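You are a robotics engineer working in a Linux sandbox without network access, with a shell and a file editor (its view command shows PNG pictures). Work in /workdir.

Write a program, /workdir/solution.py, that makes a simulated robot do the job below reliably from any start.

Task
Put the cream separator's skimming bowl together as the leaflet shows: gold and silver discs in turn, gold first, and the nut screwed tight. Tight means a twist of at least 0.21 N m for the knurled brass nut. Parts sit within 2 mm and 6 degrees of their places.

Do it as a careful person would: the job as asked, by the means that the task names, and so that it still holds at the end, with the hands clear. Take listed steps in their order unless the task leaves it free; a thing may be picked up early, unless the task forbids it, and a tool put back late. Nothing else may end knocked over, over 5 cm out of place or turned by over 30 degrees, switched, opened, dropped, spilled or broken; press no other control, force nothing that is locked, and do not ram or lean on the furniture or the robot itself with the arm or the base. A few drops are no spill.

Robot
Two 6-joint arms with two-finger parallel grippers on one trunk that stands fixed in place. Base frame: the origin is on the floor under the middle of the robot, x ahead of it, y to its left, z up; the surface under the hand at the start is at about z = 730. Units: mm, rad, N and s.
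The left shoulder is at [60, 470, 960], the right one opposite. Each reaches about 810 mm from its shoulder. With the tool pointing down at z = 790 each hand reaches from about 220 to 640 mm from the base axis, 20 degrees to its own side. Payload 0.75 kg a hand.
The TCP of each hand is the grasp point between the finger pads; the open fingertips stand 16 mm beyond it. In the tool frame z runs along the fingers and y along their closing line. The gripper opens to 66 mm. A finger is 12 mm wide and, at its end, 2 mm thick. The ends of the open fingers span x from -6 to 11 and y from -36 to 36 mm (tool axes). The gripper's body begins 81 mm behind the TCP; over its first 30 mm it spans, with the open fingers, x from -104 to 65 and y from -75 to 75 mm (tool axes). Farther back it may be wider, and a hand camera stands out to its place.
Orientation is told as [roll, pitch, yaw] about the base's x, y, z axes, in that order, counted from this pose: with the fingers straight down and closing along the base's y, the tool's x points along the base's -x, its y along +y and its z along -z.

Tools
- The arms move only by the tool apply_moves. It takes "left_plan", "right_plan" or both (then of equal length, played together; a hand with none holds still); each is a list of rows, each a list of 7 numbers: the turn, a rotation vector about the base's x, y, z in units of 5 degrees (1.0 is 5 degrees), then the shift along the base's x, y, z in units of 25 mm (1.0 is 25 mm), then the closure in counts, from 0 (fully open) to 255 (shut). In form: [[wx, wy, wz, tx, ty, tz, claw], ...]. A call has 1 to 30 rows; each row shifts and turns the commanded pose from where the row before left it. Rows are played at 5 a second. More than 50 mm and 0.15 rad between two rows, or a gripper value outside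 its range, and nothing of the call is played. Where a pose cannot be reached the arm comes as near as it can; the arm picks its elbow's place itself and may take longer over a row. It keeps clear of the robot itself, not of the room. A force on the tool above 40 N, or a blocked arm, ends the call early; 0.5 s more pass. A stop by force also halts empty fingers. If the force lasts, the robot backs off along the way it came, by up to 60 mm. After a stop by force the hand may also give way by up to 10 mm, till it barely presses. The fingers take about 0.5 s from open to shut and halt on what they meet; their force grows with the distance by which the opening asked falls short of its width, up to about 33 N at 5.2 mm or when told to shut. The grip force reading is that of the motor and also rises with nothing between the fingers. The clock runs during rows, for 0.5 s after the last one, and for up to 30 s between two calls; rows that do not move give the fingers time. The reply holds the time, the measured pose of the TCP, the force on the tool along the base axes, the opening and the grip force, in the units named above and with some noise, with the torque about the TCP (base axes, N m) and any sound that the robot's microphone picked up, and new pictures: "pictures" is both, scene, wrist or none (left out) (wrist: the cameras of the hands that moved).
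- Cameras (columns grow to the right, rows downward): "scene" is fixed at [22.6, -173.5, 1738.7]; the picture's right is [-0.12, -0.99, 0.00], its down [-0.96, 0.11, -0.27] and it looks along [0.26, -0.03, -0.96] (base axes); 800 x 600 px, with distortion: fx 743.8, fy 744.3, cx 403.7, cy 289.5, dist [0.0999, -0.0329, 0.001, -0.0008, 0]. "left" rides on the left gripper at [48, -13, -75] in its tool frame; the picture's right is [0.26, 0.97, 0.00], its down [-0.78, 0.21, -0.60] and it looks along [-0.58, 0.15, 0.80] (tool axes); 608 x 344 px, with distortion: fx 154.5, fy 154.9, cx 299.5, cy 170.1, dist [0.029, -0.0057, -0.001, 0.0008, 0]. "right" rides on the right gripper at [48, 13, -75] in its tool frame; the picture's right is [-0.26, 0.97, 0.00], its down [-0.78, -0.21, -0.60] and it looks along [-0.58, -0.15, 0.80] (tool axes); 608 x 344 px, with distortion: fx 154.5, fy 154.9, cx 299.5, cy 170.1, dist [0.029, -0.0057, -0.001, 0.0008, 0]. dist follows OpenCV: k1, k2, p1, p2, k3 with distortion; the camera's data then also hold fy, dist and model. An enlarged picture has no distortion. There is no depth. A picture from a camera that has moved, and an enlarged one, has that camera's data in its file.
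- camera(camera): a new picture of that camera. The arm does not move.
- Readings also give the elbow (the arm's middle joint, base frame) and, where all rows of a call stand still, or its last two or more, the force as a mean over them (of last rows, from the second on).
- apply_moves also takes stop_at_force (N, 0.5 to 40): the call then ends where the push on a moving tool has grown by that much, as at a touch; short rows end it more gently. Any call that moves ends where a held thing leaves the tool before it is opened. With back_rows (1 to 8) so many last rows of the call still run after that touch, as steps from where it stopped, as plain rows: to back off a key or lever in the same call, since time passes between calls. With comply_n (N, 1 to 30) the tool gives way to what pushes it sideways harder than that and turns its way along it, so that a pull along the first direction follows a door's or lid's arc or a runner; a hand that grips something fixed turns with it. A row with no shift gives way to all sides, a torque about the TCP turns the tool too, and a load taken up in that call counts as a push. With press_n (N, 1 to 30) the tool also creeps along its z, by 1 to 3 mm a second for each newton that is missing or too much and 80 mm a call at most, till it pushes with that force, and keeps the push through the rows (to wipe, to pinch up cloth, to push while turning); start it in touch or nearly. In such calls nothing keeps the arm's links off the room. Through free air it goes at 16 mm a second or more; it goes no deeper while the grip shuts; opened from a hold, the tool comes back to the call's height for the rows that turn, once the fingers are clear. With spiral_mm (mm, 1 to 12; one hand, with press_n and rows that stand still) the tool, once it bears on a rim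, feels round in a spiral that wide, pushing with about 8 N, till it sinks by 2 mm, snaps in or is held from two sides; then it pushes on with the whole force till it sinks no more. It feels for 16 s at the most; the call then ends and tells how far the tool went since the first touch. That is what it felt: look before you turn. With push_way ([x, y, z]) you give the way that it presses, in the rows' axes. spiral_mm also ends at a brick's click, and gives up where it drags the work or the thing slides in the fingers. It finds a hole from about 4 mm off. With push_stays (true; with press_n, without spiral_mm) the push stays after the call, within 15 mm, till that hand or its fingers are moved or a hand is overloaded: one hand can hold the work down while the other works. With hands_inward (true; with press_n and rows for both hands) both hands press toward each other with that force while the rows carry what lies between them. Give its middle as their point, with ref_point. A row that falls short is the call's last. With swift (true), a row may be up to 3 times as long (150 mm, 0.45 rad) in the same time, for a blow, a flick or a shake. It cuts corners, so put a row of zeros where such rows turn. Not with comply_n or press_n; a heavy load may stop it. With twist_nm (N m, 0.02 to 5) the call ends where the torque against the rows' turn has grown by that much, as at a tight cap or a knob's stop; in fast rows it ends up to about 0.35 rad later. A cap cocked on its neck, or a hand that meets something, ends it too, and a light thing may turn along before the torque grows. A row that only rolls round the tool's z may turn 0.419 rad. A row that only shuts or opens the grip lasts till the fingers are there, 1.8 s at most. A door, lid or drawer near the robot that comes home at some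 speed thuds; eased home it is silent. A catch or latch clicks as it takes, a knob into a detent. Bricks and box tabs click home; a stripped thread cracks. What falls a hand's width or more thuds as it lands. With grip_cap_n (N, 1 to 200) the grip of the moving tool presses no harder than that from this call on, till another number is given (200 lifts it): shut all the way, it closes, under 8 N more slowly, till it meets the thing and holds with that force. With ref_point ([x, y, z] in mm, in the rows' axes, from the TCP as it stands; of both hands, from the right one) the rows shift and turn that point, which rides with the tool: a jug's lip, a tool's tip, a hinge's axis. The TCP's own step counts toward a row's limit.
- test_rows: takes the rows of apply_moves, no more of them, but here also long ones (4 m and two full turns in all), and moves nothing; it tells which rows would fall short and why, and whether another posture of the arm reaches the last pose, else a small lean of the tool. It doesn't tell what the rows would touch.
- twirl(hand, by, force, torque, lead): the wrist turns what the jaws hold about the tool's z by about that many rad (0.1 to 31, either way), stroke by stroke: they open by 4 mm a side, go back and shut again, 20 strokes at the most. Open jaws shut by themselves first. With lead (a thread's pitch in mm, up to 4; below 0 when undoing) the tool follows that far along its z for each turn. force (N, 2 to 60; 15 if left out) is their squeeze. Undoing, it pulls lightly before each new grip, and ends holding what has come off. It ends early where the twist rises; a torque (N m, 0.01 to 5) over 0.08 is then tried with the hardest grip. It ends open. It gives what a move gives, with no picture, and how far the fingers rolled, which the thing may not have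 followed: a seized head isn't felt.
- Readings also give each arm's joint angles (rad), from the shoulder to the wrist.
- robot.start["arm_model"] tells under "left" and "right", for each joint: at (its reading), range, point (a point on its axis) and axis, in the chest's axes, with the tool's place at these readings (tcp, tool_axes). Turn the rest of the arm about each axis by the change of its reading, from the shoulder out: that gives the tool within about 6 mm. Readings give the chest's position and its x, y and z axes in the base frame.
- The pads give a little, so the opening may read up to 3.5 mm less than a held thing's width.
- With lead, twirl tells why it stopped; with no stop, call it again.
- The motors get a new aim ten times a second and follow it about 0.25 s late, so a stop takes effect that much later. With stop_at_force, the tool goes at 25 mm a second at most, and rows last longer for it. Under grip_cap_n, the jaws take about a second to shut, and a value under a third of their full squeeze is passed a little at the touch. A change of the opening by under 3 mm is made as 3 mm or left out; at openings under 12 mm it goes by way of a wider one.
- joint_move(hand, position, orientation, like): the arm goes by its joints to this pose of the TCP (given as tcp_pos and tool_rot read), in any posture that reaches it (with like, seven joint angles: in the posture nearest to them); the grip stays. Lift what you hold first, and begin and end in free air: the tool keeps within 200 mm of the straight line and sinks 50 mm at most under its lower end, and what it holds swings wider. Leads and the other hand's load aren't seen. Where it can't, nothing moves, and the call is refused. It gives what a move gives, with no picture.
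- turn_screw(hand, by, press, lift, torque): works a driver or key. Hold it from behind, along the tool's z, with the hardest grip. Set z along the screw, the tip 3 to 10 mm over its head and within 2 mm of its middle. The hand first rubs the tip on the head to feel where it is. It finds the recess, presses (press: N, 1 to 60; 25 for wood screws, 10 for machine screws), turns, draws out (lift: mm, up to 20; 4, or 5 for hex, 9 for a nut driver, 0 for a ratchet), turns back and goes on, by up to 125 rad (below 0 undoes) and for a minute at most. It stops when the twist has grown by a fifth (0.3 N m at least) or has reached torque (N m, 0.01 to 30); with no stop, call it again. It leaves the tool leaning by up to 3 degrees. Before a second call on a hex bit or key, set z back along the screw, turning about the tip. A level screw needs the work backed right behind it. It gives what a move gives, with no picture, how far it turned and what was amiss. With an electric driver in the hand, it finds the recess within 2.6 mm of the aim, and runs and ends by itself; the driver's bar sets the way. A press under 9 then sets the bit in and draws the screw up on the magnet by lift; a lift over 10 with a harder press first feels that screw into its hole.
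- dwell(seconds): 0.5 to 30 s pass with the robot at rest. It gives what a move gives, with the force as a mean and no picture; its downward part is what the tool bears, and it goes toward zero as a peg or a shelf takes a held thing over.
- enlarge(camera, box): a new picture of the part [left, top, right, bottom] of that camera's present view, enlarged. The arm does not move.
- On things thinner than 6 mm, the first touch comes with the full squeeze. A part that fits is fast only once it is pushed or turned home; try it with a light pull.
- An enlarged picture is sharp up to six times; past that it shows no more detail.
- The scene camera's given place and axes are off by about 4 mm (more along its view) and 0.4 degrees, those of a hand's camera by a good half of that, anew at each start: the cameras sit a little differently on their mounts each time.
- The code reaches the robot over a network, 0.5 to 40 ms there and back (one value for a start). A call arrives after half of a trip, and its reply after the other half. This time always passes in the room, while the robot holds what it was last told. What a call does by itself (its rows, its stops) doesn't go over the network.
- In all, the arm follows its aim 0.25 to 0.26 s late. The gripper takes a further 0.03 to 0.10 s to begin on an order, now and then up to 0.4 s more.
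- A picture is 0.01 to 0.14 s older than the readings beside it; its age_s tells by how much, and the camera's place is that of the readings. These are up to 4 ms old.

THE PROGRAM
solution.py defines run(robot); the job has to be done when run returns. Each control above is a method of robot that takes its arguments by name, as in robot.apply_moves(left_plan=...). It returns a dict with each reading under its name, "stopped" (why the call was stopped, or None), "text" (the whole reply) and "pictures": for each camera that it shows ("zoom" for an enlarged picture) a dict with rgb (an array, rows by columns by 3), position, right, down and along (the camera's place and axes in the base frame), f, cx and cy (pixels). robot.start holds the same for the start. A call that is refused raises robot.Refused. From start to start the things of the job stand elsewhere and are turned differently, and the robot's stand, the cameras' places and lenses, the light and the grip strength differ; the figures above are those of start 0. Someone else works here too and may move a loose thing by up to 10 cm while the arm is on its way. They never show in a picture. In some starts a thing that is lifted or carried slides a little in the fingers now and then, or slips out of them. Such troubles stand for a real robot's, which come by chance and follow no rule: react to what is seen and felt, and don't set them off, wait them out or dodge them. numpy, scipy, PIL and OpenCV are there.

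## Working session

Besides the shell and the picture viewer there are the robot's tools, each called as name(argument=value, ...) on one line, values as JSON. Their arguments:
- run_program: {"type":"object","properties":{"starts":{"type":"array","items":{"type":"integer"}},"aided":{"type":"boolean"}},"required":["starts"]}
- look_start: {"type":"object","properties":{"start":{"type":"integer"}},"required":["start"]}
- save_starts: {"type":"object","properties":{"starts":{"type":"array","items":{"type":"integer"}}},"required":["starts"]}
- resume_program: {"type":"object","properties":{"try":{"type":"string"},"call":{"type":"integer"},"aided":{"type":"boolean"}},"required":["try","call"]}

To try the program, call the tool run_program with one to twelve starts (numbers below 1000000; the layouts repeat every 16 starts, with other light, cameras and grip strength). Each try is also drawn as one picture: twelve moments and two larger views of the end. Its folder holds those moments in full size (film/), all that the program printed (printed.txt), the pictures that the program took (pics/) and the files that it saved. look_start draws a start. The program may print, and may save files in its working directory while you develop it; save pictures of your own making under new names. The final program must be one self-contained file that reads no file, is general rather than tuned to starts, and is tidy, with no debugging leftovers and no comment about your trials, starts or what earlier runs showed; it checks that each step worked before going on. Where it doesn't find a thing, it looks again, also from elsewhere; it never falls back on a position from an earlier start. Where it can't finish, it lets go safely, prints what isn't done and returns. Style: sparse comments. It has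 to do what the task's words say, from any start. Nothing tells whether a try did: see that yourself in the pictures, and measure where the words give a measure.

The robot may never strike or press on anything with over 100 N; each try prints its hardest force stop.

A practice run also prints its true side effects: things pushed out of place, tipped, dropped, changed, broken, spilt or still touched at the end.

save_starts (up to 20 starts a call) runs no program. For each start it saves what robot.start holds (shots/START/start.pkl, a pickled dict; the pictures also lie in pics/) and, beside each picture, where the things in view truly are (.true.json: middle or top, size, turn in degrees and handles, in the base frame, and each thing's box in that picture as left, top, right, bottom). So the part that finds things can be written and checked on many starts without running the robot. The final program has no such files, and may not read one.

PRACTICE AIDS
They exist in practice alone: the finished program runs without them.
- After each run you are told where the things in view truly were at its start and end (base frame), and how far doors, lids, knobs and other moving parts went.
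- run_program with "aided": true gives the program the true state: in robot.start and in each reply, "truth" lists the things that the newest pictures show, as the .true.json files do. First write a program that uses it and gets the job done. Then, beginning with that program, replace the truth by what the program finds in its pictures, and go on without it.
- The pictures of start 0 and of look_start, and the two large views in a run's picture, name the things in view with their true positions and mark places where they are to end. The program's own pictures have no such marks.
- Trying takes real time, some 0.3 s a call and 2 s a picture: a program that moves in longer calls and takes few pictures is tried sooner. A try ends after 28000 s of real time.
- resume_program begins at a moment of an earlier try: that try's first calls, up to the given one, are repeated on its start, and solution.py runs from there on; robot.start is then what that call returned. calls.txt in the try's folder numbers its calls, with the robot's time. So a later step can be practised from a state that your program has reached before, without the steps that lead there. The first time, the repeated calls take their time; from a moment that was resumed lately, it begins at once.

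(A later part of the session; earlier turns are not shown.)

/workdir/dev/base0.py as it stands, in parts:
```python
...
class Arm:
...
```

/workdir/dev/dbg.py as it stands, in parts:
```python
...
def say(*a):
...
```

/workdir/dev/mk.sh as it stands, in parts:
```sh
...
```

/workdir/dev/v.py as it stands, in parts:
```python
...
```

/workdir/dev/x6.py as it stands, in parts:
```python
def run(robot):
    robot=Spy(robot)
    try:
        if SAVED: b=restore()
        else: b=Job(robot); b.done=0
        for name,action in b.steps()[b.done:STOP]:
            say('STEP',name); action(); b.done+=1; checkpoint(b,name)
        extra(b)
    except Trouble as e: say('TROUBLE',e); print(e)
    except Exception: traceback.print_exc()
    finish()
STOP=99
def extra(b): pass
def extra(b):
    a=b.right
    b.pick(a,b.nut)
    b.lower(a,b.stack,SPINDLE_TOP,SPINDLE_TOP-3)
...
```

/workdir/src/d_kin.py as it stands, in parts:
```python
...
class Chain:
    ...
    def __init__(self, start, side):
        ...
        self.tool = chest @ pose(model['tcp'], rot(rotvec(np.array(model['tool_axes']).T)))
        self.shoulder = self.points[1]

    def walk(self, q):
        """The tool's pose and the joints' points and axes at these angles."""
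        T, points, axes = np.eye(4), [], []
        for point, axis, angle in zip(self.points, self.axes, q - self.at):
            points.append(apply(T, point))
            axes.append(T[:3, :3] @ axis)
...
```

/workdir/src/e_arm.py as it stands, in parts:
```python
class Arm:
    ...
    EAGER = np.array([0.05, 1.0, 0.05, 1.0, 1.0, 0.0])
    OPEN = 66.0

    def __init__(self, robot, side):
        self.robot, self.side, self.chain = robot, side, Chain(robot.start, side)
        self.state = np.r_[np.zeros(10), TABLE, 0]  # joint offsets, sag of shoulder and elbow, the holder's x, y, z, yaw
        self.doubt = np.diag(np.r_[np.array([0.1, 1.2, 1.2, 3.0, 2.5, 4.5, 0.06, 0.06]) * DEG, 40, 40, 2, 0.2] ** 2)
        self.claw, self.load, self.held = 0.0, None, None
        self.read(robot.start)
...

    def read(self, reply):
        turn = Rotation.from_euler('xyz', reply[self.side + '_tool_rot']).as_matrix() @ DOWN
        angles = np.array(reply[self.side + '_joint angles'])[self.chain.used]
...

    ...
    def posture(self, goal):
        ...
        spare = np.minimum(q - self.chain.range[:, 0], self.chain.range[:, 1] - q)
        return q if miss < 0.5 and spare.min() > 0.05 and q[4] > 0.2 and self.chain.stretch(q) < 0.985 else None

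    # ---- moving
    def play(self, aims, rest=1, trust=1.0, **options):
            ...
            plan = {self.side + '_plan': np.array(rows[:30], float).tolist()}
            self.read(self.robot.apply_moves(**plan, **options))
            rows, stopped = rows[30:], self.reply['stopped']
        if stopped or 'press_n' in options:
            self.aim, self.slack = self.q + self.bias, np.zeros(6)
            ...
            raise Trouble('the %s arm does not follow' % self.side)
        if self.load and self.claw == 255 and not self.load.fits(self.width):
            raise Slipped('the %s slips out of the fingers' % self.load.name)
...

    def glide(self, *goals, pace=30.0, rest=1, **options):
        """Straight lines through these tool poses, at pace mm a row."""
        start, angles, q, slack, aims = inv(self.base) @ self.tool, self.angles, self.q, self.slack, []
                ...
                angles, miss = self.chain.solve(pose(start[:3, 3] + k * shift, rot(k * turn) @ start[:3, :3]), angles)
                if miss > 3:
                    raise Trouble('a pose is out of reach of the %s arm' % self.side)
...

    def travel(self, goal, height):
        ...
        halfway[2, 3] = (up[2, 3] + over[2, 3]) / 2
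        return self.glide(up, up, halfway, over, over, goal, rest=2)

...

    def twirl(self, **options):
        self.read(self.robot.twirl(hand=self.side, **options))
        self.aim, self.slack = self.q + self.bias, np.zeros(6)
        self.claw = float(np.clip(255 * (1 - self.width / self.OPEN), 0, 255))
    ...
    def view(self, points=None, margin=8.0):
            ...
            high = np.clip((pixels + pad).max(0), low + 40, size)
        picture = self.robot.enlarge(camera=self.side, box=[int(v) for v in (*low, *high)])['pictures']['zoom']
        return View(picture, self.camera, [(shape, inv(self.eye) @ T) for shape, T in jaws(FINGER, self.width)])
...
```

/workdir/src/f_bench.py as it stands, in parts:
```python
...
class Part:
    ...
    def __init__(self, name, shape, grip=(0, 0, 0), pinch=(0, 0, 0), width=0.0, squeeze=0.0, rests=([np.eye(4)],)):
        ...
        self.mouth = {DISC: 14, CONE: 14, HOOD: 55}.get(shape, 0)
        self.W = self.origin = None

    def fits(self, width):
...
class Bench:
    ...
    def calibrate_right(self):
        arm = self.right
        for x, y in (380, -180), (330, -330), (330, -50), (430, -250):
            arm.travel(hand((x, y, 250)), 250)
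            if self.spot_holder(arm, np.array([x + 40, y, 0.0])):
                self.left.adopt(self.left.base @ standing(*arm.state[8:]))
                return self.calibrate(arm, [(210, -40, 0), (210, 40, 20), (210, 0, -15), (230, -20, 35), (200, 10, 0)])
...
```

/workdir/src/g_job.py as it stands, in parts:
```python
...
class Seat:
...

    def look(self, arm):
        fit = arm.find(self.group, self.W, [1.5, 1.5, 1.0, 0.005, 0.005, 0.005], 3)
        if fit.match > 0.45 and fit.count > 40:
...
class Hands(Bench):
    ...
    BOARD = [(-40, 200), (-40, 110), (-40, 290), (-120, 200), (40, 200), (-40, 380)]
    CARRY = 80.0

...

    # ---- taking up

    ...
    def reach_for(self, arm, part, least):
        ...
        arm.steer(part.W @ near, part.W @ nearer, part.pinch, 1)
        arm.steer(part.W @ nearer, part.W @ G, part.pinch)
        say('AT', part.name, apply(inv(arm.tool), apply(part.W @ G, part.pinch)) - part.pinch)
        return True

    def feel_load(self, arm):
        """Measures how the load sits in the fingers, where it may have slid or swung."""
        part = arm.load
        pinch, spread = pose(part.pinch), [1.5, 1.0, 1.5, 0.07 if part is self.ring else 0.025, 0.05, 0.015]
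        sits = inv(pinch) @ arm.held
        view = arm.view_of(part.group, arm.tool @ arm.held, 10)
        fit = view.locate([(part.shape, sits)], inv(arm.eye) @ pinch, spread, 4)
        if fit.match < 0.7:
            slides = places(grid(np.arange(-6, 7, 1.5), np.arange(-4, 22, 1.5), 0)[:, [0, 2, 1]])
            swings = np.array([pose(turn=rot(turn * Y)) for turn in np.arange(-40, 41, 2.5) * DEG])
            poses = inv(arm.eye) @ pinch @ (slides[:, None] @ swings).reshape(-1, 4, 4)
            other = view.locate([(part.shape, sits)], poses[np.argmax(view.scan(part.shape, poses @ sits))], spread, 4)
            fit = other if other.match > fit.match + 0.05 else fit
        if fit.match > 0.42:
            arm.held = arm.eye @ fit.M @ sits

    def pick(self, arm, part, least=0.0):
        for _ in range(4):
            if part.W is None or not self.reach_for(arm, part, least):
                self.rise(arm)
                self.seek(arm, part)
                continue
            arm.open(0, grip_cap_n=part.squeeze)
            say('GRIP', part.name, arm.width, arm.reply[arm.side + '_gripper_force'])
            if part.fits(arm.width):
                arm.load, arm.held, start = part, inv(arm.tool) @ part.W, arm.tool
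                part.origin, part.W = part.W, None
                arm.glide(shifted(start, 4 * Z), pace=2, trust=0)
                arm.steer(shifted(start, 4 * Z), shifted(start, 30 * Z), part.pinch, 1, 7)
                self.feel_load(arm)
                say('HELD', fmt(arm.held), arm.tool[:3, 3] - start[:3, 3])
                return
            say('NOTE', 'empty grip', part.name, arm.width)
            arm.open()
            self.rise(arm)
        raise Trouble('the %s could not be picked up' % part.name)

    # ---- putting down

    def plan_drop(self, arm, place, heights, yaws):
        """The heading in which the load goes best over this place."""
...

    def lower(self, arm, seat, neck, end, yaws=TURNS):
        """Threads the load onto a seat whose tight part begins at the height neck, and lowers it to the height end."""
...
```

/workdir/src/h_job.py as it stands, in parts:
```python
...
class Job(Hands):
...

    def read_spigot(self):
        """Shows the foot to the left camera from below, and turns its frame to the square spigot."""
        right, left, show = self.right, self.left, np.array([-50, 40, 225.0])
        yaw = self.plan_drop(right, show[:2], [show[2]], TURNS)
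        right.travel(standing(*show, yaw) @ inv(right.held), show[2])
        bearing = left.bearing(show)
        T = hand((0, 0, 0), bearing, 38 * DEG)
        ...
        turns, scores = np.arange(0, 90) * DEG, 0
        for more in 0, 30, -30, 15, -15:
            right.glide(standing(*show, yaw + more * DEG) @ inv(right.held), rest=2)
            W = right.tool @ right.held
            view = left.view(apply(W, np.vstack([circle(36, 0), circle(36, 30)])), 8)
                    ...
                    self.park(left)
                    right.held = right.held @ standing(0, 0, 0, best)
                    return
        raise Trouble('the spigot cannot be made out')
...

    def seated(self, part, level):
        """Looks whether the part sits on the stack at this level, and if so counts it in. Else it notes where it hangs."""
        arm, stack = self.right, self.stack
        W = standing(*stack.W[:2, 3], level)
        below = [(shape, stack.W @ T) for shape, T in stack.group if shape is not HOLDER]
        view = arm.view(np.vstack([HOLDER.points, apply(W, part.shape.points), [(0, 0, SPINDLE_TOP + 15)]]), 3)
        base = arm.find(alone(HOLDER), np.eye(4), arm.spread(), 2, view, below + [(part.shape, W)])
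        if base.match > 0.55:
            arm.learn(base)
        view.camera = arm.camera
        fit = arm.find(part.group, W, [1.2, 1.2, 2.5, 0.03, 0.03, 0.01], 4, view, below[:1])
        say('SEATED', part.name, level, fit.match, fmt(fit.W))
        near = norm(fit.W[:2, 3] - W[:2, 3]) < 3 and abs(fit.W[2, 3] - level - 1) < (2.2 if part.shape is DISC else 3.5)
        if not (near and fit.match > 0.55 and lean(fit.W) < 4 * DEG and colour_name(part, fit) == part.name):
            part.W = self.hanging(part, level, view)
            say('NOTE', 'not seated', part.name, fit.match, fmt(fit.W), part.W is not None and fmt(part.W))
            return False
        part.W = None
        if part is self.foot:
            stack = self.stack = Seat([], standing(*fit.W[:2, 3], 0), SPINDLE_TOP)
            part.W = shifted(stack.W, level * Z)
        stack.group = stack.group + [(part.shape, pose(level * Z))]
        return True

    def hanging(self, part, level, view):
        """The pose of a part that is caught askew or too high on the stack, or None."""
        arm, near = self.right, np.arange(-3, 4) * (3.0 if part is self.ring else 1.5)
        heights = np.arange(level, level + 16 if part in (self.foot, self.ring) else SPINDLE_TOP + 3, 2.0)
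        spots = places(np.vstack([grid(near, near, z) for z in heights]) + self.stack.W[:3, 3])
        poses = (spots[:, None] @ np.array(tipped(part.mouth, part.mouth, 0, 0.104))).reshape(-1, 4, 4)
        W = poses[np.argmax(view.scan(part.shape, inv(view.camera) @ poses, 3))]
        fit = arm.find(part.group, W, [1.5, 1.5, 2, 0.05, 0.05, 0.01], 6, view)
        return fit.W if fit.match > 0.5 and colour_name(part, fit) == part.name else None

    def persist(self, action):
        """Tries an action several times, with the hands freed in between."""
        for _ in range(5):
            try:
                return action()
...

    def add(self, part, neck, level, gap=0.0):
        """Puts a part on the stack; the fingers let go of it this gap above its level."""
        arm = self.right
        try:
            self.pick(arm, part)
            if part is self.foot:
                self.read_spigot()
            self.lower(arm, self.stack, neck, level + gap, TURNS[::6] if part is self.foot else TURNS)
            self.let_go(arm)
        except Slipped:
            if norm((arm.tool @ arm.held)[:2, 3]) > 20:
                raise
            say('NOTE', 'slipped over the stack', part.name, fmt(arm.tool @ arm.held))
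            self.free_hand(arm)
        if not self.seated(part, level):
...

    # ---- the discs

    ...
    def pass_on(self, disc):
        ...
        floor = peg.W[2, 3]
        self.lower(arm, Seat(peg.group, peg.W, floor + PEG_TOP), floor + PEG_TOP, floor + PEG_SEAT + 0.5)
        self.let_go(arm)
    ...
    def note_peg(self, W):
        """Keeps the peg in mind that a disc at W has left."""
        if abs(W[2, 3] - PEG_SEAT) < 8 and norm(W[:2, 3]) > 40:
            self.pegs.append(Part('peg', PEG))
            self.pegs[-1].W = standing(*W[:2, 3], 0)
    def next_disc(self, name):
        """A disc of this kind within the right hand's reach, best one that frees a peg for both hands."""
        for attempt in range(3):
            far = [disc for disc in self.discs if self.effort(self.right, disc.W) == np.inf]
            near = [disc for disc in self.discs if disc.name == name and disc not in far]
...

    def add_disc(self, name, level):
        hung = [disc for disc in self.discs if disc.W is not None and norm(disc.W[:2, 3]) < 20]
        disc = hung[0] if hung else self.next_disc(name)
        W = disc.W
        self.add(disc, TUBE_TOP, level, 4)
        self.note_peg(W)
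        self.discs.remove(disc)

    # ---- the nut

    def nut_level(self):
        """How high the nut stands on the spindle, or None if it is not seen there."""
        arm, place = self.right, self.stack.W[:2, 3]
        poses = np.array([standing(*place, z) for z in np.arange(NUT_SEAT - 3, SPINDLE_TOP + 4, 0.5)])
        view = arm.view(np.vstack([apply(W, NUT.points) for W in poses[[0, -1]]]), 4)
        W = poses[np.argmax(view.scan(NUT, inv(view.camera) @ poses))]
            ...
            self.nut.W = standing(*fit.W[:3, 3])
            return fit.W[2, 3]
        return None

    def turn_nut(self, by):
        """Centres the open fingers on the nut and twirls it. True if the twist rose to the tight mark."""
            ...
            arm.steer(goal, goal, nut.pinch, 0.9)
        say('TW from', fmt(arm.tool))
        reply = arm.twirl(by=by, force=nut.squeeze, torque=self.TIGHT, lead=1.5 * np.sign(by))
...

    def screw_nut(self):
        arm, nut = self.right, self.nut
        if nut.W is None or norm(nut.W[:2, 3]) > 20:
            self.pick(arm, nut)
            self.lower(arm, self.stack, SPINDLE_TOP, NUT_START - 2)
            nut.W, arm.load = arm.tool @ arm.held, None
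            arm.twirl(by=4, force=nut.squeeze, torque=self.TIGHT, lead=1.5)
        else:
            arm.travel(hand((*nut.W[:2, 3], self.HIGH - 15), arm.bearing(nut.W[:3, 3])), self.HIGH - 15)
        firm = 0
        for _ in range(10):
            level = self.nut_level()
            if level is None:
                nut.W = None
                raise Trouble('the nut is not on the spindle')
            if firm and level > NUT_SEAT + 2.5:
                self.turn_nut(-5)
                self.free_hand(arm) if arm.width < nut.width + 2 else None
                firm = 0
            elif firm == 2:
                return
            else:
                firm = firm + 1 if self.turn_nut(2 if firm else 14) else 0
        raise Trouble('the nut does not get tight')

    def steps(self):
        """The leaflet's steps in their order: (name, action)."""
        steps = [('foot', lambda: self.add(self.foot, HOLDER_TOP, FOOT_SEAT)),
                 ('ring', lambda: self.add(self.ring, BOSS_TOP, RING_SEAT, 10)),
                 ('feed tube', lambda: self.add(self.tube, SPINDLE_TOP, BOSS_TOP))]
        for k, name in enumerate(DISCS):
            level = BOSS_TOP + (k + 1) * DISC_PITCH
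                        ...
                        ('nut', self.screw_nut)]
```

```bash
cd /workdir; cp -r src dev/src_ctx3; python3 - <<'EOF'
import re
def sub(f,a,b):
    s=open(f).read(); assert s.count(a)==1,(f,a,s.count(a)); open(f,'w').write(s.replace(a,b))
f='src/d_kin.py'
sub(f,"""        self.shoulder = self.points[1]
""","""        self.shoulder = self.points[1]
        bends = np.linspace(*self.range[2], 300)
        stretches = np.array([self.stretch(np.r_[self.at[:2], bend, self.at[3:]]) for bend in bends])
        straight = bends[np.argmax(stretches)]
        bends = bends[(stretches < 0.992) & ((bends - straight) * (self.at[2] - straight) > 0)]
        self.range[2] = bends[[0, -1]]
""")
f='src/e_arm.py'
sub(f,"""    OPEN = 66.0
""","""    OPEN = 66.0
    # The robot keeps these balls round its gripper (x, y, z, radius) off its stand, whose front and top are at STAND.
    GUARD = np.array([(x, side * y, z, r) for x, y, z, r in ((1, 37, -13, 13), (5, 15, -82, 45), (-42, 20, -110, 35)) for side in (1, -1)])
    STAND = np.array([185.0, 830.0])
""")
sub(f,"self.claw, self.load, self.held = 0.0, None, None","self.claw, self.load, self.held, self.taken = 0.0, None, None, None")
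sub(f,"""    def read(self, reply):
""","""    def ask(self, control, **arguments):
        try:
            return getattr(self.robot, control)(**arguments)
        except self.robot.Refused as refusal:
            raise Trouble('the robot refuses: %s' % refusal) from None

    def read(self, reply):
""")
sub(f,"""        return q if miss < 0.5 and spare.min() > 0.05 and q[4] > 0.2 and self.chain.stretch(q) < 0.985 else None
""","""        balls = apply(self.chain.walk(q - self.error(q))[0], self.GUARD[:, :3])
        gap = (norm(np.maximum(balls[:, ::2] - self.STAND, 0)) - self.GUARD[:, 3]).min()
        return q if miss < 0.5 and spare.min() > 0.05 and q[4] > 0.2 and self.chain.stretch(q) < 0.985 and gap > 7 else None
""")
sub(f,"self.read(self.robot.apply_moves(**plan, **options))","self.read(self.ask('apply_moves', **plan, **options))")
sub(f,"if stopped or 'press_n' in options:","if stopped:")
sub(f,"""    def glide(self, *goals, pace=30.0, rest=1, **options):
        \"\"\"Straight lines through these tool poses, at pace mm a row.\"\"\"""","""    def glide(self, *goals, pace=30.0, rest=1, leeway=3.0, **options):
        \"\"\"Straight lines through these tool poses, at pace mm a row, and off them by the leeway at most.\"\"\"""")
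sub(f,"if miss > 3:","if miss > leeway:")
sub(f,"return self.glide(up, up, halfway, over, over, goal, rest=2)","return self.glide(up, up, halfway, over, over, goal, rest=2, leeway=60)")
sub(f,"""    def twirl(self, **options):
        self.read(self.robot.twirl(hand=self.side, **options))
""","""    def settle(self, goal, point, within):
        \"\"\"Steers on the spot until the tool's point is within this distance of its place.\"\"\"
        for _ in range(4):
            if norm((apply(goal, point) - apply(self.tool, point)) * [1, 1, 0.7]) > within:
                self.steer(goal, goal, point, 0.9, trust=0)

    def twirl(self, **options):
        self.read(self.ask('twirl', hand=self.side, **options))
""")
sub(f,"self.robot.enlarge(camera=self.side,","self.ask('enlarge', camera=self.side,")
EOF
sed -n 1,30p src/a_geom.py; grep -n "^def \|^class " src/a_geom.py; sed -n '/def scan/,/def locate/p' src/c_view.py | head -60
```

```text
"""Assembles the skimming bowl: foot, ring, feed tube, nine discs, top cone, hood and nut.

The hand cameras fit edge models of the parts. The same fits calibrate the arms as they work.
The right arm builds; the left one passes on the discs that the right one cannot reach.
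"""
import itertools

import cv2
import numpy as np
from scipy.optimize import least_squares
from scipy.spatial import ConvexHull
from scipy.spatial.transform import Rotation

TABLE = 730.0
DEG = np.pi / 180
X, Y, Z = np.eye(3)
TURNS = np.arange(24) * 15 * DEG
DOWN = np.diag([-1.0, 1.0, -1.0])


class Trouble(Exception):
    """A step that did not work."""


class NoWay(Trouble):
    """A pose that is out of reach or too close to other things."""


class Slipped(Trouble):
    """The load has left the fingers."""
21:class Trouble(Exception):
25:class NoWay(Trouble):
29:class Slipped(Trouble):
35:def rot(vector):
39:def rotvec(matrix):
43:def norm(v):
47:def unit(v):
51:def pose(place=(0, 0, 0), turn=np.eye(3)):
57:def inv(T):
61:def apply(T, points):
65:def step(x):
69:def unstep(T):
73:def shifted(T, by):
77:def standing(x, y, z, yaw=0.0):
81:def grid(xs, ys, z):
85:def places(points):
91:def swing(a, b):
97:def lean(T):
101:def heading(v):
105:def wrap(angle, period=2 * np.pi):
    def scan(self, shape, poses, blur=2):
        """How well the shape's edges match at each of many poses."""
        grid = np.stack(np.meshgrid(*(np.arange(0, n, 8) for n in self.size)), -1)
        clear = self.free(300 * self.ray(np.clip(grid, 4, None)).reshape(-1, 3)).reshape(grid.shape[:2])
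        clear = cv2.resize(clear.astype(np.float32), tuple(self.size), interpolation=cv2.INTER_NEAREST)
        field = np.pad(np.dstack([self.field(blur) * clear[..., None], clear])[1:-1, 1:-1], ((1, 1), (1, 1), (0, 0)))
        R, t = poses[:, :3, :3], poses[:, :3, 3]
        eyes = -np.einsum('nji,nj->ni', R, t)
        if shape.round:
            c, s = unit(eyes[:, :2]).T[:, :, None]
            R = np.stack([c * R[..., 0] + s * R[..., 1], c * R[..., 1] - s * R[..., 0], R[..., 2]], -1)
            eyes = -np.einsum('nji,nj->ni', R, t)
        keys = np.round(unit(eyes) * 9) @ [1, 32, 1024]
        keys[~self.within(self.project(t), -20) | (t[:, 2] < 40)] = np.nan
        scores = np.zeros(len(poses))
        for key in np.unique(keys[np.isfinite(keys)]):
            k = np.flatnonzero(keys == key)
            eye = eyes[k].mean(0)
            points, ways = shape.edges(eye)
            seen = np.flatnonzero(~shape.hides(points, eye, -0.25))[::max(1, len(points) // 90)]
            for k in np.array_split(k, len(k) // 4000 + 1):
                P, V = points[seen] @ R[k].transpose(0, 2, 1) + t[k, None], ways[seen] @ R[k].transpose(0, 2, 1)
                a, b = unit(V[..., :2] * P[..., 2:] - P[..., :2] * V[..., 2:]).transpose(2, 0, 1)
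                J = self.sample(field, self.project(P))
                scores[k] = (J[..., 0] * (b * b - a * a) - J[..., 1] * 2 * a * b).sum(1) / np.maximum(J[..., 2].sum(1), 0.8 * len(seen))
        return scores

    def locate(self, group, M, spread, tries=3):
```

```bash
cd /workdir; python3 - <<'EOF'
def sub(f,a,b):
    s=open(f).read(); assert s.count(a)==1,(f,a,s.count(a)); open(f,'w').write(s.replace(a,b))
def between(f,a,b,new):
    s=open(f).read(); i=s.index(a); j=s.index(b,i) if b else len(s); open(f,'w').write(s[:i]+new+s[j:])
f='src/e_arm.py'
between(f,"        if stopped:\n","        if self.load and self.claw","""        astray = not stopped and len(aims) and np.abs(aims[-1] - self.q).max() > 0.2
        if stopped or astray:
            self.aim, self.slack = self.q + self.bias, np.zeros(6)
        elif len(aims):
            for aim in aims:
                self.aim, self.slack = aim, np.clip(self.slack + aim - self.aim, -self.PLAY, self.PLAY)
            self.bias = self.bias + trust * (self.aim - self.q - self.slack - self.bias)
        if astray:
            raise Trouble('the %s arm does not follow' % self.side)
""")
f='src/f_bench.py'
sub(f,"""        self.W = self.origin = None
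""","""        self.W = self.origin = self.last = None  # its pose, where it was taken from, and the place where it went missing
        self.aloft = False  # whether it may have got onto the stack

    def lose(self, place):
        self.W, self.last = None, place
""")
between(f,"        for x, y in (380, -180)","                self.left.adopt","""        for x, y in (380, -180), (330, -330), (330, -50), (430, -250):
            arm.travel(arm.base @ hand((x, y, TABLE + 250)), 250)
            if self.spot_holder(arm, apply(arm.base, (x + 40, y, TABLE))):
""")
f='src/g_job.py'
between(f,"    CARRY = 80.0","    # ---- taking up","""    CARRY, HEADROOM = 80.0, 35.0

    def __init__(self, robot):
        super().__init__(robot)
        self.stack = Seat(alone(HOLDER), np.eye(4), HOLDER_TOP)

    def rise(self, arm):
        arm.glide(shifted(arm.tool, max(0, self.HIGH - 15 - arm.tool[2, 3]) * Z), leeway=60)

    def seek(self, arm, part):
        \"\"\"Looks for a part round where it last was, then all over the bench.\"\"\"
        self.scout(arm, ([] if part.last is None else [part.last]) + self.TILES, [part])
        if part.W is None:
            raise Trouble('the %s was not found' % part.name)

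    def sight(self, arm, part, spread):
        \"\"\"Looks at a resting part from where the hand is. It keeps its heading, and is level unless it clearly leans.\"\"\"
        tip = 0.03 if lean(part.W) > 4 * DEG else 0.015
        spread = [spread, spread, spread if part is self.ring else min(spread, 2.5), tip, tip, 0.01]
        fit = arm.find(part.group, part.W, spread, 4, behind=self.stack.shapes()[:1] if part.aloft else ())
        if fit.match < 0.5 or colour_name(part, fit) != part.name:
            return None
        turn = rot(swing(part.W[:3, 2], fit.W[:3, 2] if lean(fit.W) > 4 * DEG else Z)) @ part.W[:3, :3]
        part.W = pose(apply(fit.W, part.grip * Z) - turn @ (part.grip * Z), turn)
        return fit

""")
sub(f,"""    def look(self, arm):
""","""    def shapes(self):
        return [(shape, self.W @ T) for shape, T in self.group if shape is not HOLDER]

    def look(self, arm):
""")
sub(f,"""        arm.steer(part.W @ nearer, part.W @ G, part.pinch)
""","""        arm.steer(part.W @ nearer, part.W @ G, part.pinch)
        arm.settle(part.W @ G, part.pinch, 1.8)
""")
between(f,"    def feel_load","    # ---- putting down","""    def feel_load(self, arm):
        \"\"\"Measures how the load sits in the fingers. True if it has slid or swung.\"\"\"
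        part = arm.load
        pinch, spread = pose(part.pinch), [1.5, 1.0, 1.5, 0.07 if part is self.ring else 0.025, 0.05, 0.015]
        sits, back = inv(pinch) @ arm.held, inv(arm.eye) @ pinch
        view = arm.view_of(part.group, arm.tool @ arm.held, 10)
        fit = view.locate([(part.shape, sits)], back, spread, 4)
        if fit.match < 0.7:
            slides = places(grid(np.arange(-6, 7, 1.5), np.arange(-4, part.height - part.grip[2] + 3, 1.5), 0)[:, [0, 2, 1]])
            swings = np.array([pose(turn=rot(turn * Y)) for turn in np.arange(-45, 46, 2.5) * DEG])
            poses = back @ (swings[:, None] @ slides).reshape(-1, 4, 4)
            for k in np.argsort(-view.scan(part.shape, poses @ sits))[:12:4]:
                other = view.locate([(part.shape, sits)], poses[k], spread, 2)
                fit = other if other.match > fit.match + 0.05 else fit
        if fit.match < 0.45:
            raise Trouble('the %s cannot be made out in the fingers' % part.name)
        change, arm.held = inv(back) @ fit.M, arm.eye @ fit.M @ sits
        return norm(change[:3, 3]) > 4 or lean(change) > 4 * DEG

    def pick(self, arm, part, least=0.0):
        for _ in range(4):
            if part.W is None:
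                self.seek(arm, part)
            if not self.reach_for(arm, part, least):
                self.rise(arm)
                part.lose(part.W[:3, 3])
                continue
            arm.open(0, grip_cap_n=part.squeeze)
            say('GRIP', part.name, arm.width, arm.reply[arm.side + '_gripper_force'])
            if part.fits(arm.width):
                arm.load, arm.held, start = part, inv(arm.tool) @ part.W, arm.tool
                if norm(part.W[:2, 3]) > 20:
                    part.origin, arm.taken = part.W, start
                part.W, part.last, part.aloft = None, None, False
                arm.glide(shifted(start, 4 * Z), pace=2, trust=0)
                arm.steer(shifted(start, 4 * Z), shifted(start, 30 * Z), part.pinch, 1, 7)
                self.feel_load(arm)
                say('HELD', fmt(arm.held), arm.tool[:3, 3] - start[:3, 3])
                return
            say('NOTE', 'empty grip', part.name, arm.width)
            self.withdraw(arm, part.width + 12)
        raise Trouble('the %s could not be picked up' % part.name)

""")
between(f,"    def lower(self",None,'''    def carry(self, arm, place, heights, yaws):
        """Brings the load upright over the place, to the first of these heights, and gives its heading."""
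        for _ in range(3):
            yaw = self.plan_drop(arm, place, heights, yaws)
            goal = standing(*place, heights[0], yaw) @ inv(arm.held)
            arm.travel(goal, goal[2, 3])
            if not self.feel_load(arm):
                return yaw
            say('NOTE', 'moved in the fingers', fmt(arm.held))
        raise Trouble('the %s keeps sliding in the fingers' % arm.load.name)

    def sink(self, arm, at, heights, slack, gain=0.7, pace=5):
        """Steers the load down through these heights. False as soon as it is held up by more than the slack."""
        mouth = apply(arm.held, arm.load.mouth * Z)
        for high, low in zip(heights, heights[1:]):
            arm.steer(at(high), at(low), mouth, gain, pace, trust=0)
            if (arm.tool @ arm.held)[2, 3] > low + slack:
                return False
        return True

    def lower(self, arm, seat, neck, end, yaws=TURNS):
        """Threads the load onto a seat whose tight part begins at the height neck, and lowers it to the height end."""
        part, place = arm.load, seat.W[:2, 3]
        entry = neck - part.mouth
        clear, inside = max(seat.top + 12, entry + 28), max(end, entry - 6)
        way = max(seat.top + self.HEADROOM, self.CARRY), end
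        drop = clear - 15 - max(entry, end)
        stops = max(entry, end) + 3 + drop * np.linspace(1, 0, max(3, int(drop / 13)) + 1) ** 1.3

        def at(z):
            return standing(*place, z, yaw) @ inv(arm.held)

        yaw = self.carry(arm, place, way, yaws)
        for attempt in range(8):
            arm.glide(at(clear), pace=7)
            if self.feel_load(arm):
                say('NOTE', 'moved in the fingers', fmt(arm.held))
                yaw = self.carry(arm, place, way, yaws)
                continue
            seat.look(arm)
            place = seat.W[:2, 3] + min(attempt // 2, 2) * 0.6 * np.array([np.cos(2.4 * attempt), np.sin(2.4 * attempt)])
            arm.glide(at(clear), at(stops[0]), pace=4)
            free = self.sink(arm, at, stops[:2], 7, 1) and self.sink(arm, at, stops[1:], 7)
            say('HOVER', part.name, fmt(arm.tool @ arm.held), place, free)
            if free and self.sink(arm, at, [stops[-1], inside], 3.5 if end > entry else min(3.5, entry - inside - 1.2), 0.6, 2):
                break
            say('NOTE', 'held up', part.name, (arm.tool @ arm.held)[2, 3] - inside, fmt(arm.tool @ arm.held), arm.reply[arm.side + '_contact_force'])
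        else:
            arm.glide(at(clear), pace=7)
            raise Trouble('the %s does not go on' % part.name)
        say('INSIDE', (arm.tool @ arm.held)[2, 3] - inside, part.name, fmt(arm.tool @ arm.held), arm.reply[arm.side + '_contact_force'])
        self.sink(arm, at, np.linspace(inside, end, int(np.ceil((inside - end) / 24)) + 1), 8, 0.5)
        say('END', (arm.tool @ arm.held)[2, 3] - end, part.name, fmt(arm.tool @ arm.held), arm.reply[arm.side + '_contact_force'])

    def withdraw(self, arm, width):
        """Opens the fingers to this width, draws them out, and opens them fully once they are clear."""
        arm.open(min(arm.OPEN, width))
        arm.glide(arm.tool @ pose(-20 * Z), pace=7, rest=0, leeway=20, trust=0)
        self.rise(arm)
        if arm.claw:
            arm.open()

    def let_go(self, arm):
        part, arm.load = arm.load, None
        part.W = arm.tool @ arm.held
        part.aloft = norm(part.W[:2, 3]) < 20
        self.withdraw(arm, part.width + (9 if part is self.ring else 12))

    def put_back(self, arm):
        """Sets the load down where it came from, upright if the hand can hold it so there."""
        W = arm.load.origin
        goal = pose(W[:3, 3], rot(swing(W[:3, 2], Z)) @ W[:3, :3]) @ inv(arm.held)
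        if arm.posture(goal) is None or arm.posture(shifted(goal, 35 * Z)) is None:
            goal = shifted(arm.taken, W[:3, 3] - (arm.taken @ arm.held)[:3, 3])

        def at(z):
            return shifted(goal, (z - W[2, 3]) * Z)

        heights = W[2, 3] + np.array([35, 24, 15, 8, 3, -2])
        arm.travel(at(heights[0]), 0 if norm((arm.tool - goal)[:2, 3]) < 30 else at(self.stack.top + self.HEADROOM + 20)[2, 3])
        arm.settle(at(heights[0]), arm.load.pinch, 2)
        self.sink(arm, at, heights, 5)
        self.let_go(arm)

    def free_hand(self, arm):
        """After a mishap: empties the hand and lifts it clear."""
        for _ in range(2):
            if arm.load and arm.load.fits(arm.width):
                with contextlib.suppress(Trouble):
                    return self.put_back(arm)
        if arm.load:
            part, arm.load, place = arm.load, None, (arm.tool @ arm.held)[:3, 3]
            part.lose(place)
            part.aloft = norm(place[:2]) < 40
        self.withdraw(arm, max(arm.width + 9, 13))
''')
sub('src/a_geom.py',"import itertools\n","import contextlib\nimport itertools\n")
f='src/h_job.py'
between(f,"    def __init__","    def read_spigot",'''    def find_loose(self):
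        self.park(self.left)
        self.calibrate_right()
        self.scout(self.right, self.TILES, self.loose)
        self.park(self.right)

    def find_discs(self):
        discs = [disc for disc in self.discs if not disc.aloft]
        spots = [disc.last for disc in discs if disc.last is not None]
        for disc in discs:
            disc.last = None
        self.park(self.right)
        self.scout(self.left, self.BOARD, discs)
        self.park(self.left)
        missing = [disc for disc in discs if disc.W is None]
        if missing:
            self.scout(self.right, spots + self.TILES, missing)

    def seek(self, arm, part):
        if part.shape is not DISC:
            return super().seek(arm, part)
        self.scout(arm, [part.last], [part])
        if part.W is None or norm(part.W[:2, 3] - part.last[:2]) > 15:
            part.lose(part.last)
            raise Trouble('the %s is not where it was' % part.name)
        part.last = None

''')
between(f,"        yaw = self.plan_drop(right, show","        bearing = left.bearing","""        yaw = self.carry(right, show[:2], [show[2]], TURNS)
""")
sub(f,"""            right.glide(standing(*show, yaw + more * DEG) @ inv(right.held), rest=2)
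""","""            T = standing(*show, yaw + more * DEG) @ inv(right.held)
            if right.posture(T) is None:
                continue
            right.glide(T, rest=2, leeway=20)
""")
sub(f,"for more in 0, 30, -30, 15, -15:","for more in 0, 30, -30, 15, -15, 45, -45:")
between(f,"    def seated(self","    def hanging",'''    def seated(self, part, level):
        """Looks whether the part sits on the stack at this level, and if so counts it in. Else it notes where it hangs."""
        arm, stack = self.right, self.stack
        W, below = standing(*stack.W[:2, 3], level), stack.shapes()
        for turn in None, 45 * DEG, -45 * DEG:
            if turn or norm(arm.tool[:2, 3]) > 80:
                self.lookout(arm, level * Z, 190, arm.bearing(W[:3, 3]) + (turn or 0))
            view = arm.view(np.vstack([HOLDER.points, apply(W, part.shape.points), [(0, 0, SPINDLE_TOP + 15)]]), 3)
            base = arm.find(alone(HOLDER), np.eye(4), arm.spread(), 2, view, below + [(part.shape, W)])
            if base.match > 0.55:
                arm.learn(base)
            view.camera = arm.camera
            fit = arm.find(part.group, W, [1.2, 1.2, 2.5, 0.03, 0.03, 0.01], 4, view, below[:1])
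            say('SEATED', part.name, level, fit.match, fmt(fit.W))
            near = norm(fit.W[:2, 3] - W[:2, 3]) < 3 and abs(fit.W[2, 3] - level - 1) < (2.2 if part.shape is DISC else 3.5)
            if near and fit.match > 0.55 and lean(fit.W) < 4 * DEG and colour_name(part, fit) == part.name:
                break
        else:
            part.W, part.last = self.hanging(part, level, view), W[:3, 3]
            say('NOTE', 'not seated', part.name, fit.match, fmt(fit.W), part.W is not None and fmt(part.W))
            return False
        part.W, part.last, part.aloft = None, None, False
        if part is self.foot:
            stack = self.stack = Seat([], standing(*fit.W[:2, 3], 0), SPINDLE_TOP)
            part.W = shifted(stack.W, level * Z)
        stack.group = stack.group + [(part.shape, pose(level * Z))]
        return True

''')
sub(f,"""        fit = arm.find(part.group, W, [1.5, 1.5, 2, 0.05, 0.05, 0.01], 6, view)
        return fit.W if fit.match > 0.5 and""","""        fit = arm.find(part.group, W, [1.5, 1.5, 2, 0.05, 0.05, 0.01], 6, view, self.stack.shapes()[:1])
        return fit.W if fit.match > 0.55 and""")
between(f,"    def persist","    # ---- the discs",'''    def add(self, part, neck, level, gap=0.0):
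        """Puts a part on the stack; the fingers let go of it this gap above its level."""
        arm = self.right
        if part.aloft and self.seated(part, level):
            return
        self.pick(arm, part)
        if part is self.foot:
            self.read_spigot()
        self.lower(arm, self.stack, neck, level + gap, TURNS[::6] if part is self.foot else TURNS)
        self.let_go(arm)
        if not self.seated(part, level):
            raise Trouble('the %s does not sit right' % part.name)

''')
sub(f,"floor + PEG_SEAT + 0.5)","floor + PEG_SEAT - 0.5)")
sub(f,"""        if abs(W[2, 3] - PEG_SEAT) < 8 and norm(W[:2, 3]) > 40:
""","""        if W is not None and abs(W[2, 3] - PEG_SEAT) < 8 and all(norm((peg.W - W)[:2, 3]) > 20 for peg in self.pegs if peg.W is not None):
""")
between(f,"    def add_disc","    # ---- the nut",'''    def add_disc(self, name, level):
        disc = next((disc for disc in self.discs if disc.aloft), None)
        if disc is None or not self.seated(disc, level):
            if disc is None or disc.W is None:
                if disc:
                    disc.aloft = False
                if any(disc.last is not None for disc in self.discs):
                    self.find_discs()
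                disc = self.next_disc(name)
            disc.aloft = False
            self.add(disc, TUBE_TOP, level, 4)
        self.note_peg(disc.origin)
        self.discs.remove(disc)

''')
between(f,"        for _ in range(5):\n            miss = apply(goal, nut.pinch)","        say('TW from'","""        arm.settle(goal, nut.pinch, 0.9)
""")
between(f,"    def screw_nut","    def steps",'''    def screw_nut(self):
        arm, nut = self.right, self.nut
        if nut.aloft:
            arm.travel(hand((*self.stack.W[:2, 3], self.HIGH - 15), arm.bearing(self.stack.W[:3, 3])), self.HIGH - 15)
        if not nut.aloft or self.nut_level() is None:
            self.pick(arm, nut)
            self.lower(arm, self.stack, SPINDLE_TOP, NUT_START - 2)
            nut.aloft, arm.load = True, None
            arm.twirl(by=4, force=nut.squeeze, torque=self.TIGHT, lead=1.5)
        firm = 0
        for _ in range(10):
            level = self.nut_level()
            if level is None:
                raise Trouble('the nut is not on the spindle')
            if firm and level > NUT_SEAT + 2.5:
                self.turn_nut(-5)
                self.withdraw(arm, nut.width + 12)
                firm = 0
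            elif firm == 2:
                return self.withdraw(arm, nut.width + 12)
            else:
                firm = firm + 1 if self.turn_nut(2 if firm else 14) else 0
        raise Trouble('the nut does not get tight')

    # ---- the whole

    def persist(self, action):
        """Tries an action several times, with the hands freed in between."""
        for tries_left in range(5, -1, -1):
            try:
                return action()
            except Trouble as trouble:
                say('NOTE', type(trouble).__name__, trouble, *[fmt(a.tool @ a.held) for a in (self.left, self.right) if a.load])
                if not tries_left:
                    raise
                self.clear_away(self.left)
                with contextlib.suppress(Trouble):
                    self.free_hand(self.right)

    def clear_away(self, arm):
        for action in self.free_hand, self.park:
            with contextlib.suppress(Trouble):
                action(arm)

''')
sub(f,"""            return fit.W[2, 3]
        return None
""","""            return fit.W[2, 3]
        self.nut.lose(self.stack.W[:3, 3])
        return None
""")
sub(f,"""        steps = [('foot', lambda""","""        steps = [('finding the parts', self.find_loose), ('finding the holder from the left', self.calibrate_left),
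                 ('finding the discs', self.find_discs), ('foot', lambda""")
open('src/i_run.py','w').write('''

def run(robot):
    job = Job(robot)
    steps = job.steps()
    try:
        while steps:
            say('STEP', steps[0][0])
            job.persist(steps[0][1])
            steps.pop(0)
        print('The bowl is assembled and the nut is tight.')
    except Trouble as trouble:
        print('Stopped because %s. Not done: %s.' % (trouble, ', '.join(name for name, _ in steps)))
    job.clear_away(job.right)
    job.clear_away(job.left)
''')
open('dev/x6.py','w').write('''

_run=run
_persist=Job.persist
def persist(self,action):
    _persist(self,action); checkpoint(self)
Job.persist=persist
def run(robot):
    try: _run(Spy(robot))
    except Exception: traceback.print_exc(); say('TROUBLE crash')
    finish()
''')
EOF
dev/mk.sh dev/x6.py; grep -n "pegs" src/h_job.py
```

```text
132:            peg = min(self.pegs, key=self.both_efforts, default=None)
140:            self.scout(arm, self.BOARD, self.pegs)
147:        self.pegs.remove(peg)
154:        if W is not None and abs(W[2, 3] - PEG_SEAT) < 8 and all(norm((peg.W - W)[:2, 3]) > 20 for peg in self.pegs if peg.W is not None):
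155:            self.pegs.append(Part('peg', PEG))
156:            self.pegs[-1].W = standing(*W[:2, 3], 0)
```

```bash
cd /workdir; cat > dev/ed.py <<'EOF'
def sub(f,a,b):
    f='/workdir/src/'+f; s=open(f).read(); assert s.count(a)==1,(f,a,s.count(a)); open(f,'w').write(s.replace(a,b))
def between(f,a,b,new):
    f='/workdir/src/'+f; s=open(f).read(); i=s.index(a); j=s.index(b,i) if b else len(s); open(f,'w').write(s[:i]+new+s[j:])
EOF
python3 - <<'EOF'
import sys; sys.path.insert(0,'dev')
from ed import *
f='h_job.py'
between(f,"    def add_disc","    # ---- the nut",'''    def add_disc(self, name, level):
        disc = next((disc for disc in self.discs if disc.aloft), None) or self.next_disc(name)
        self.add(disc, TUBE_TOP, level, 4)
        self.note_peg(disc.origin)
        self.discs.remove(disc)

''')
sub(f,"""        self.scout(arm, [part.last], [part])
""","""        part.aloft = False
        self.scout(arm, [part.last], [part])
""")
sub(f,"""        for attempt in range(3):
            far =""","""        if any(disc.last is not None for disc in self.discs):
            self.find_discs()
        for attempt in range(3):
            far =""")
sub(f,"""                    right.held = right.held @ standing(0, 0, 0, best)
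""","""                    right.held, self.foot.origin = (T @ standing(0, 0, 0, best) for T in (right.held, self.foot.origin))
""")
sub('g_job.py',"""        arm.glide(arm.tool @ pose(-20 * Z), pace=7, rest=0, leeway=20, trust=0)
        self.rise(arm)
""","""        if arm.tool[2, 3] < self.HIGH - 20:
            arm.glide(arm.tool @ pose(-20 * Z), pace=7, rest=0, leeway=20, trust=0)
            self.rise(arm)
""")
EOF
cat > dev/t1.py <<'EOF'
exec(open('/workdir/dev/lib.py').read())
say=print
V,_=views('025_start9'); v=[v for v in V if v.d['call']==89][0]
st=pickle.load(open('/workdir/shots/9/start.pkl','rb'))
class R: start=st
j=Job(R); a=j.right; print(a.chain.range[2],a.chain.at[2])
a.eye=v.d['eye']; a.held=v.d['held']; a.load=j.foot; a.view_of=lambda *x:v
_l=v.locate
def l(*x):
    f=_l(*x); print(f.match); return f
v.locate=l
t=time.time(); print(j.feel_load(a),a.held[:3,3],lean(a.held@DOWN)/DEG,time.time()-t)
cv2.imwrite('/workdir/dev/m0.png',draw(v,j.foot.group,inv(a.eye)@a.held))
EOF
python3 dev/t1.py; for d in runs/02[45]*; do awk '/ m /{p=$4" "$6} /HELD/{print p}' $d/log.txt; done | sort | awk '{a[$1]=a[$1]" "$2} END{for(k in a)print k,substr(a[k],1,60)}'
```

```text
[0.46 3.11] 1.57708
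0.2116338300843819
0.8701849162043775
0.5712757840133197
0.8687104839295391
NUT  0.70 0.74
FOOT  0.50 0.70 0.71 0.79 0.83 0.83 0.84 0.86 0.87
TUBE  0.75 0.78 0.78 0.79 0.79 0.80 0.84
CONE  0.35 0.46 0.54
RING  0.51 0.53 0.73 0.81 0.82 0.82 0.87
HOOD  0.81 0.84 0.87
DISC  0.72 0.76 0.78 0.78 0.79 0.80 0.80 0.80 0.80 0.80 0.81 0.81Traceback (most recent call last):
  File "/workdir/dev/t1.py", line 12, in <module>
    t=time.time(); print(j.feel_load(a),a.held[:3,3],lean(a.held@DOWN)/DEG,time.time()-t)
                                                          ~~~~~~^~~~~
ValueError: matmul: Input operand 1 has a mismatch in its core dimension 0, with gufunc signature (n?,k),(k,m?)->(n?,m?) (size 3 is different from 4)
```

View /workdir/dev/m0.png

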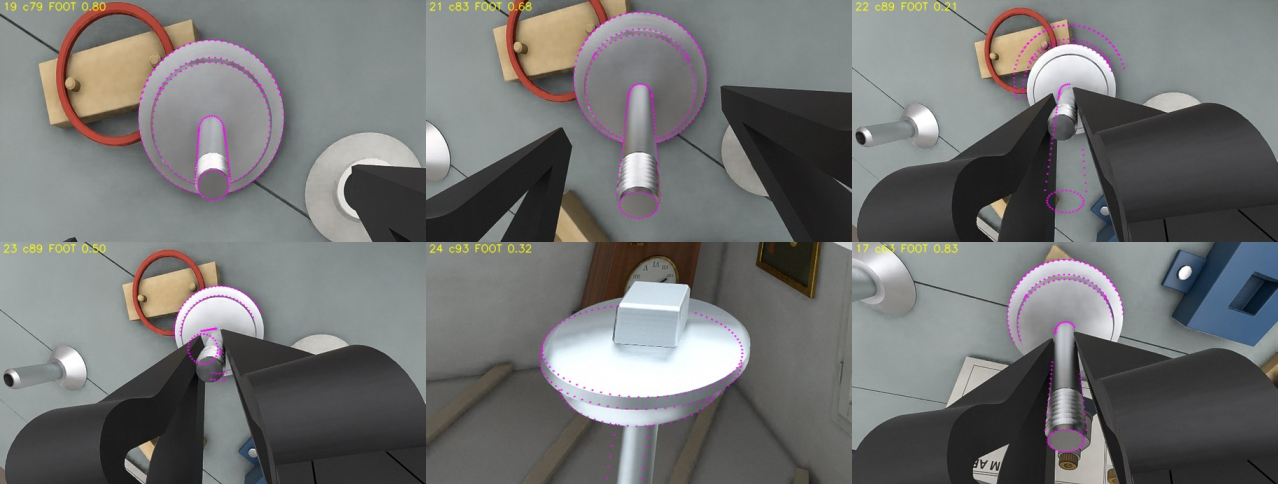

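```bash
cd /workdir; for d in runs/024_start1 runs/025_start2 runs/025_start4; do awk '/STEP top cone/{p=1} /STEP hood/{p=0} p&&/CONE m/' $d/log.txt | sed 's/lean //; s/yaw //; s/  */ /g; s/\[ /[/g' | cut -c1-100 | tail -7; echo; done; n=$(awk '/STEP top cone/{p=1} p&&/GRIP/{q=1} q&&/CONE m/{print substr($3,2)}' runs/025_start2/log.txt | head -4 | tr '\n' ',' | sed 's/,$//'); python3 dev/v.py 025_start2 $n 2 0.9
```

```text
 452 638 v140 CONE m 0.92 n 174 [-112.7 -286. 0.1] [-0.2 -0.7] 0 d [0.6 0.1 0.4]
 454 640 v141 CONE m 0.94 n 168 [-113. -285.8 0.2] [-0.1 -0.7] 0 d [-0. 0.1 0.1]
 460 648 v142 CONE m 0.54 n 115 [-115.6 -287.1 49.8] [0.5 -0.2] -0 d [-0.2 -0.3 -0.4]
 460 648 v143 CONE m 0.54 n 114 [-115.5 -287.2 49.7] [0.5 -0.2] -0 d [-0.2 -0.5 -0. ]
 462 653 v144 CONE m 0.50 n 115 [-3.9 0.9 135.1] [-0.4 1.1] 45 d [0. -0. -0.1]
 462 653 v145 CONE m 0.51 n 115 [-3.8 1. 134.9] [-0.3 1. ] 45 d [0.1 0. 0.2]
 473 664 v148 CONE m 0.88 n 155 [0.4 -0.4 70.4] [0.3 -0.5] -0 d [0.8 -0. 2.4]

 435 644 v137 CONE m 0.88 n 174 [-157.8 -144.3 0.4] [0.2 -0.9] 45 d [-0.8 -0.1 -0.1]
 437 645 v138 CONE m 0.90 n 168 [-157.9 -144.1 0.3] [0.3 -0.9] 45 d [0.2 0.2 -0.1]
 443 653 v139 CONE m 0.50 n 117 [-161.7 -145.4 49.3] [0.6 0.5] -135 d [-0.4 0. -0.6]
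 443 653 v140 CONE m 0.35 n 128 [-163.3 -147.7 49.2] [7.1 -6.7] -135 d [0.2 -0.2 -0.2]
 445 657 v141 CONE m 0.51 n 117 [1.1 -2. 133.9] [-0.4 0.2] -135 d [-0. 0.1 -0.2]
 445 657 v142 CONE m 0.51 n 116 [2.3 -1.9 132.6] [1.3 -1.2] -135 d [2.2 1.3 0.5]
 456 670 v145 CONE m 0.86 n 157 [0.3 -0.4 69.7] [0.1 -1. ] -0 d [0.5 -0.3 1.7]

 380 571 v121 CONE m 0.86 n 174 [-134. -7.2 1. ] [0.3 -0.7] 60 d [-0.2 -0.1 0.4]
 382 573 v122 CONE m 0.88 n 166 [-133.9 -7.3 1. ] [0.2 -0.7] 60 d [0.3 0.1 -0. ]
 388 580 v123 CONE m 0.46 n 112 [-135. -7.8 50.5] [0.6 0.3] -120 d [-0.2 -0. -0.4]
 388 580 v124 CONE m 0.46 n 110 [-134.8 -7.8 50.3] [0.5 0.5] -120 d [-0.1 0.1 -0. ]
 390 584 v125 CONE m 0.46 n 112 [-0.1 -1.6 144.9] [-0.3 -0. ] -135 d [-0.1 -0. 0.1]
 390 584 v126 CONE m 0.40 n 110 [1. -1.3 143.1] [-1. 0.8] -135 d [-0. -0.7 0.3]
 401 597 v129 CONE m 0.81 n 155 [0.1 0.4 70.3] [0.1 -0.7] -0 d [0.2 0.2 2.3]
```

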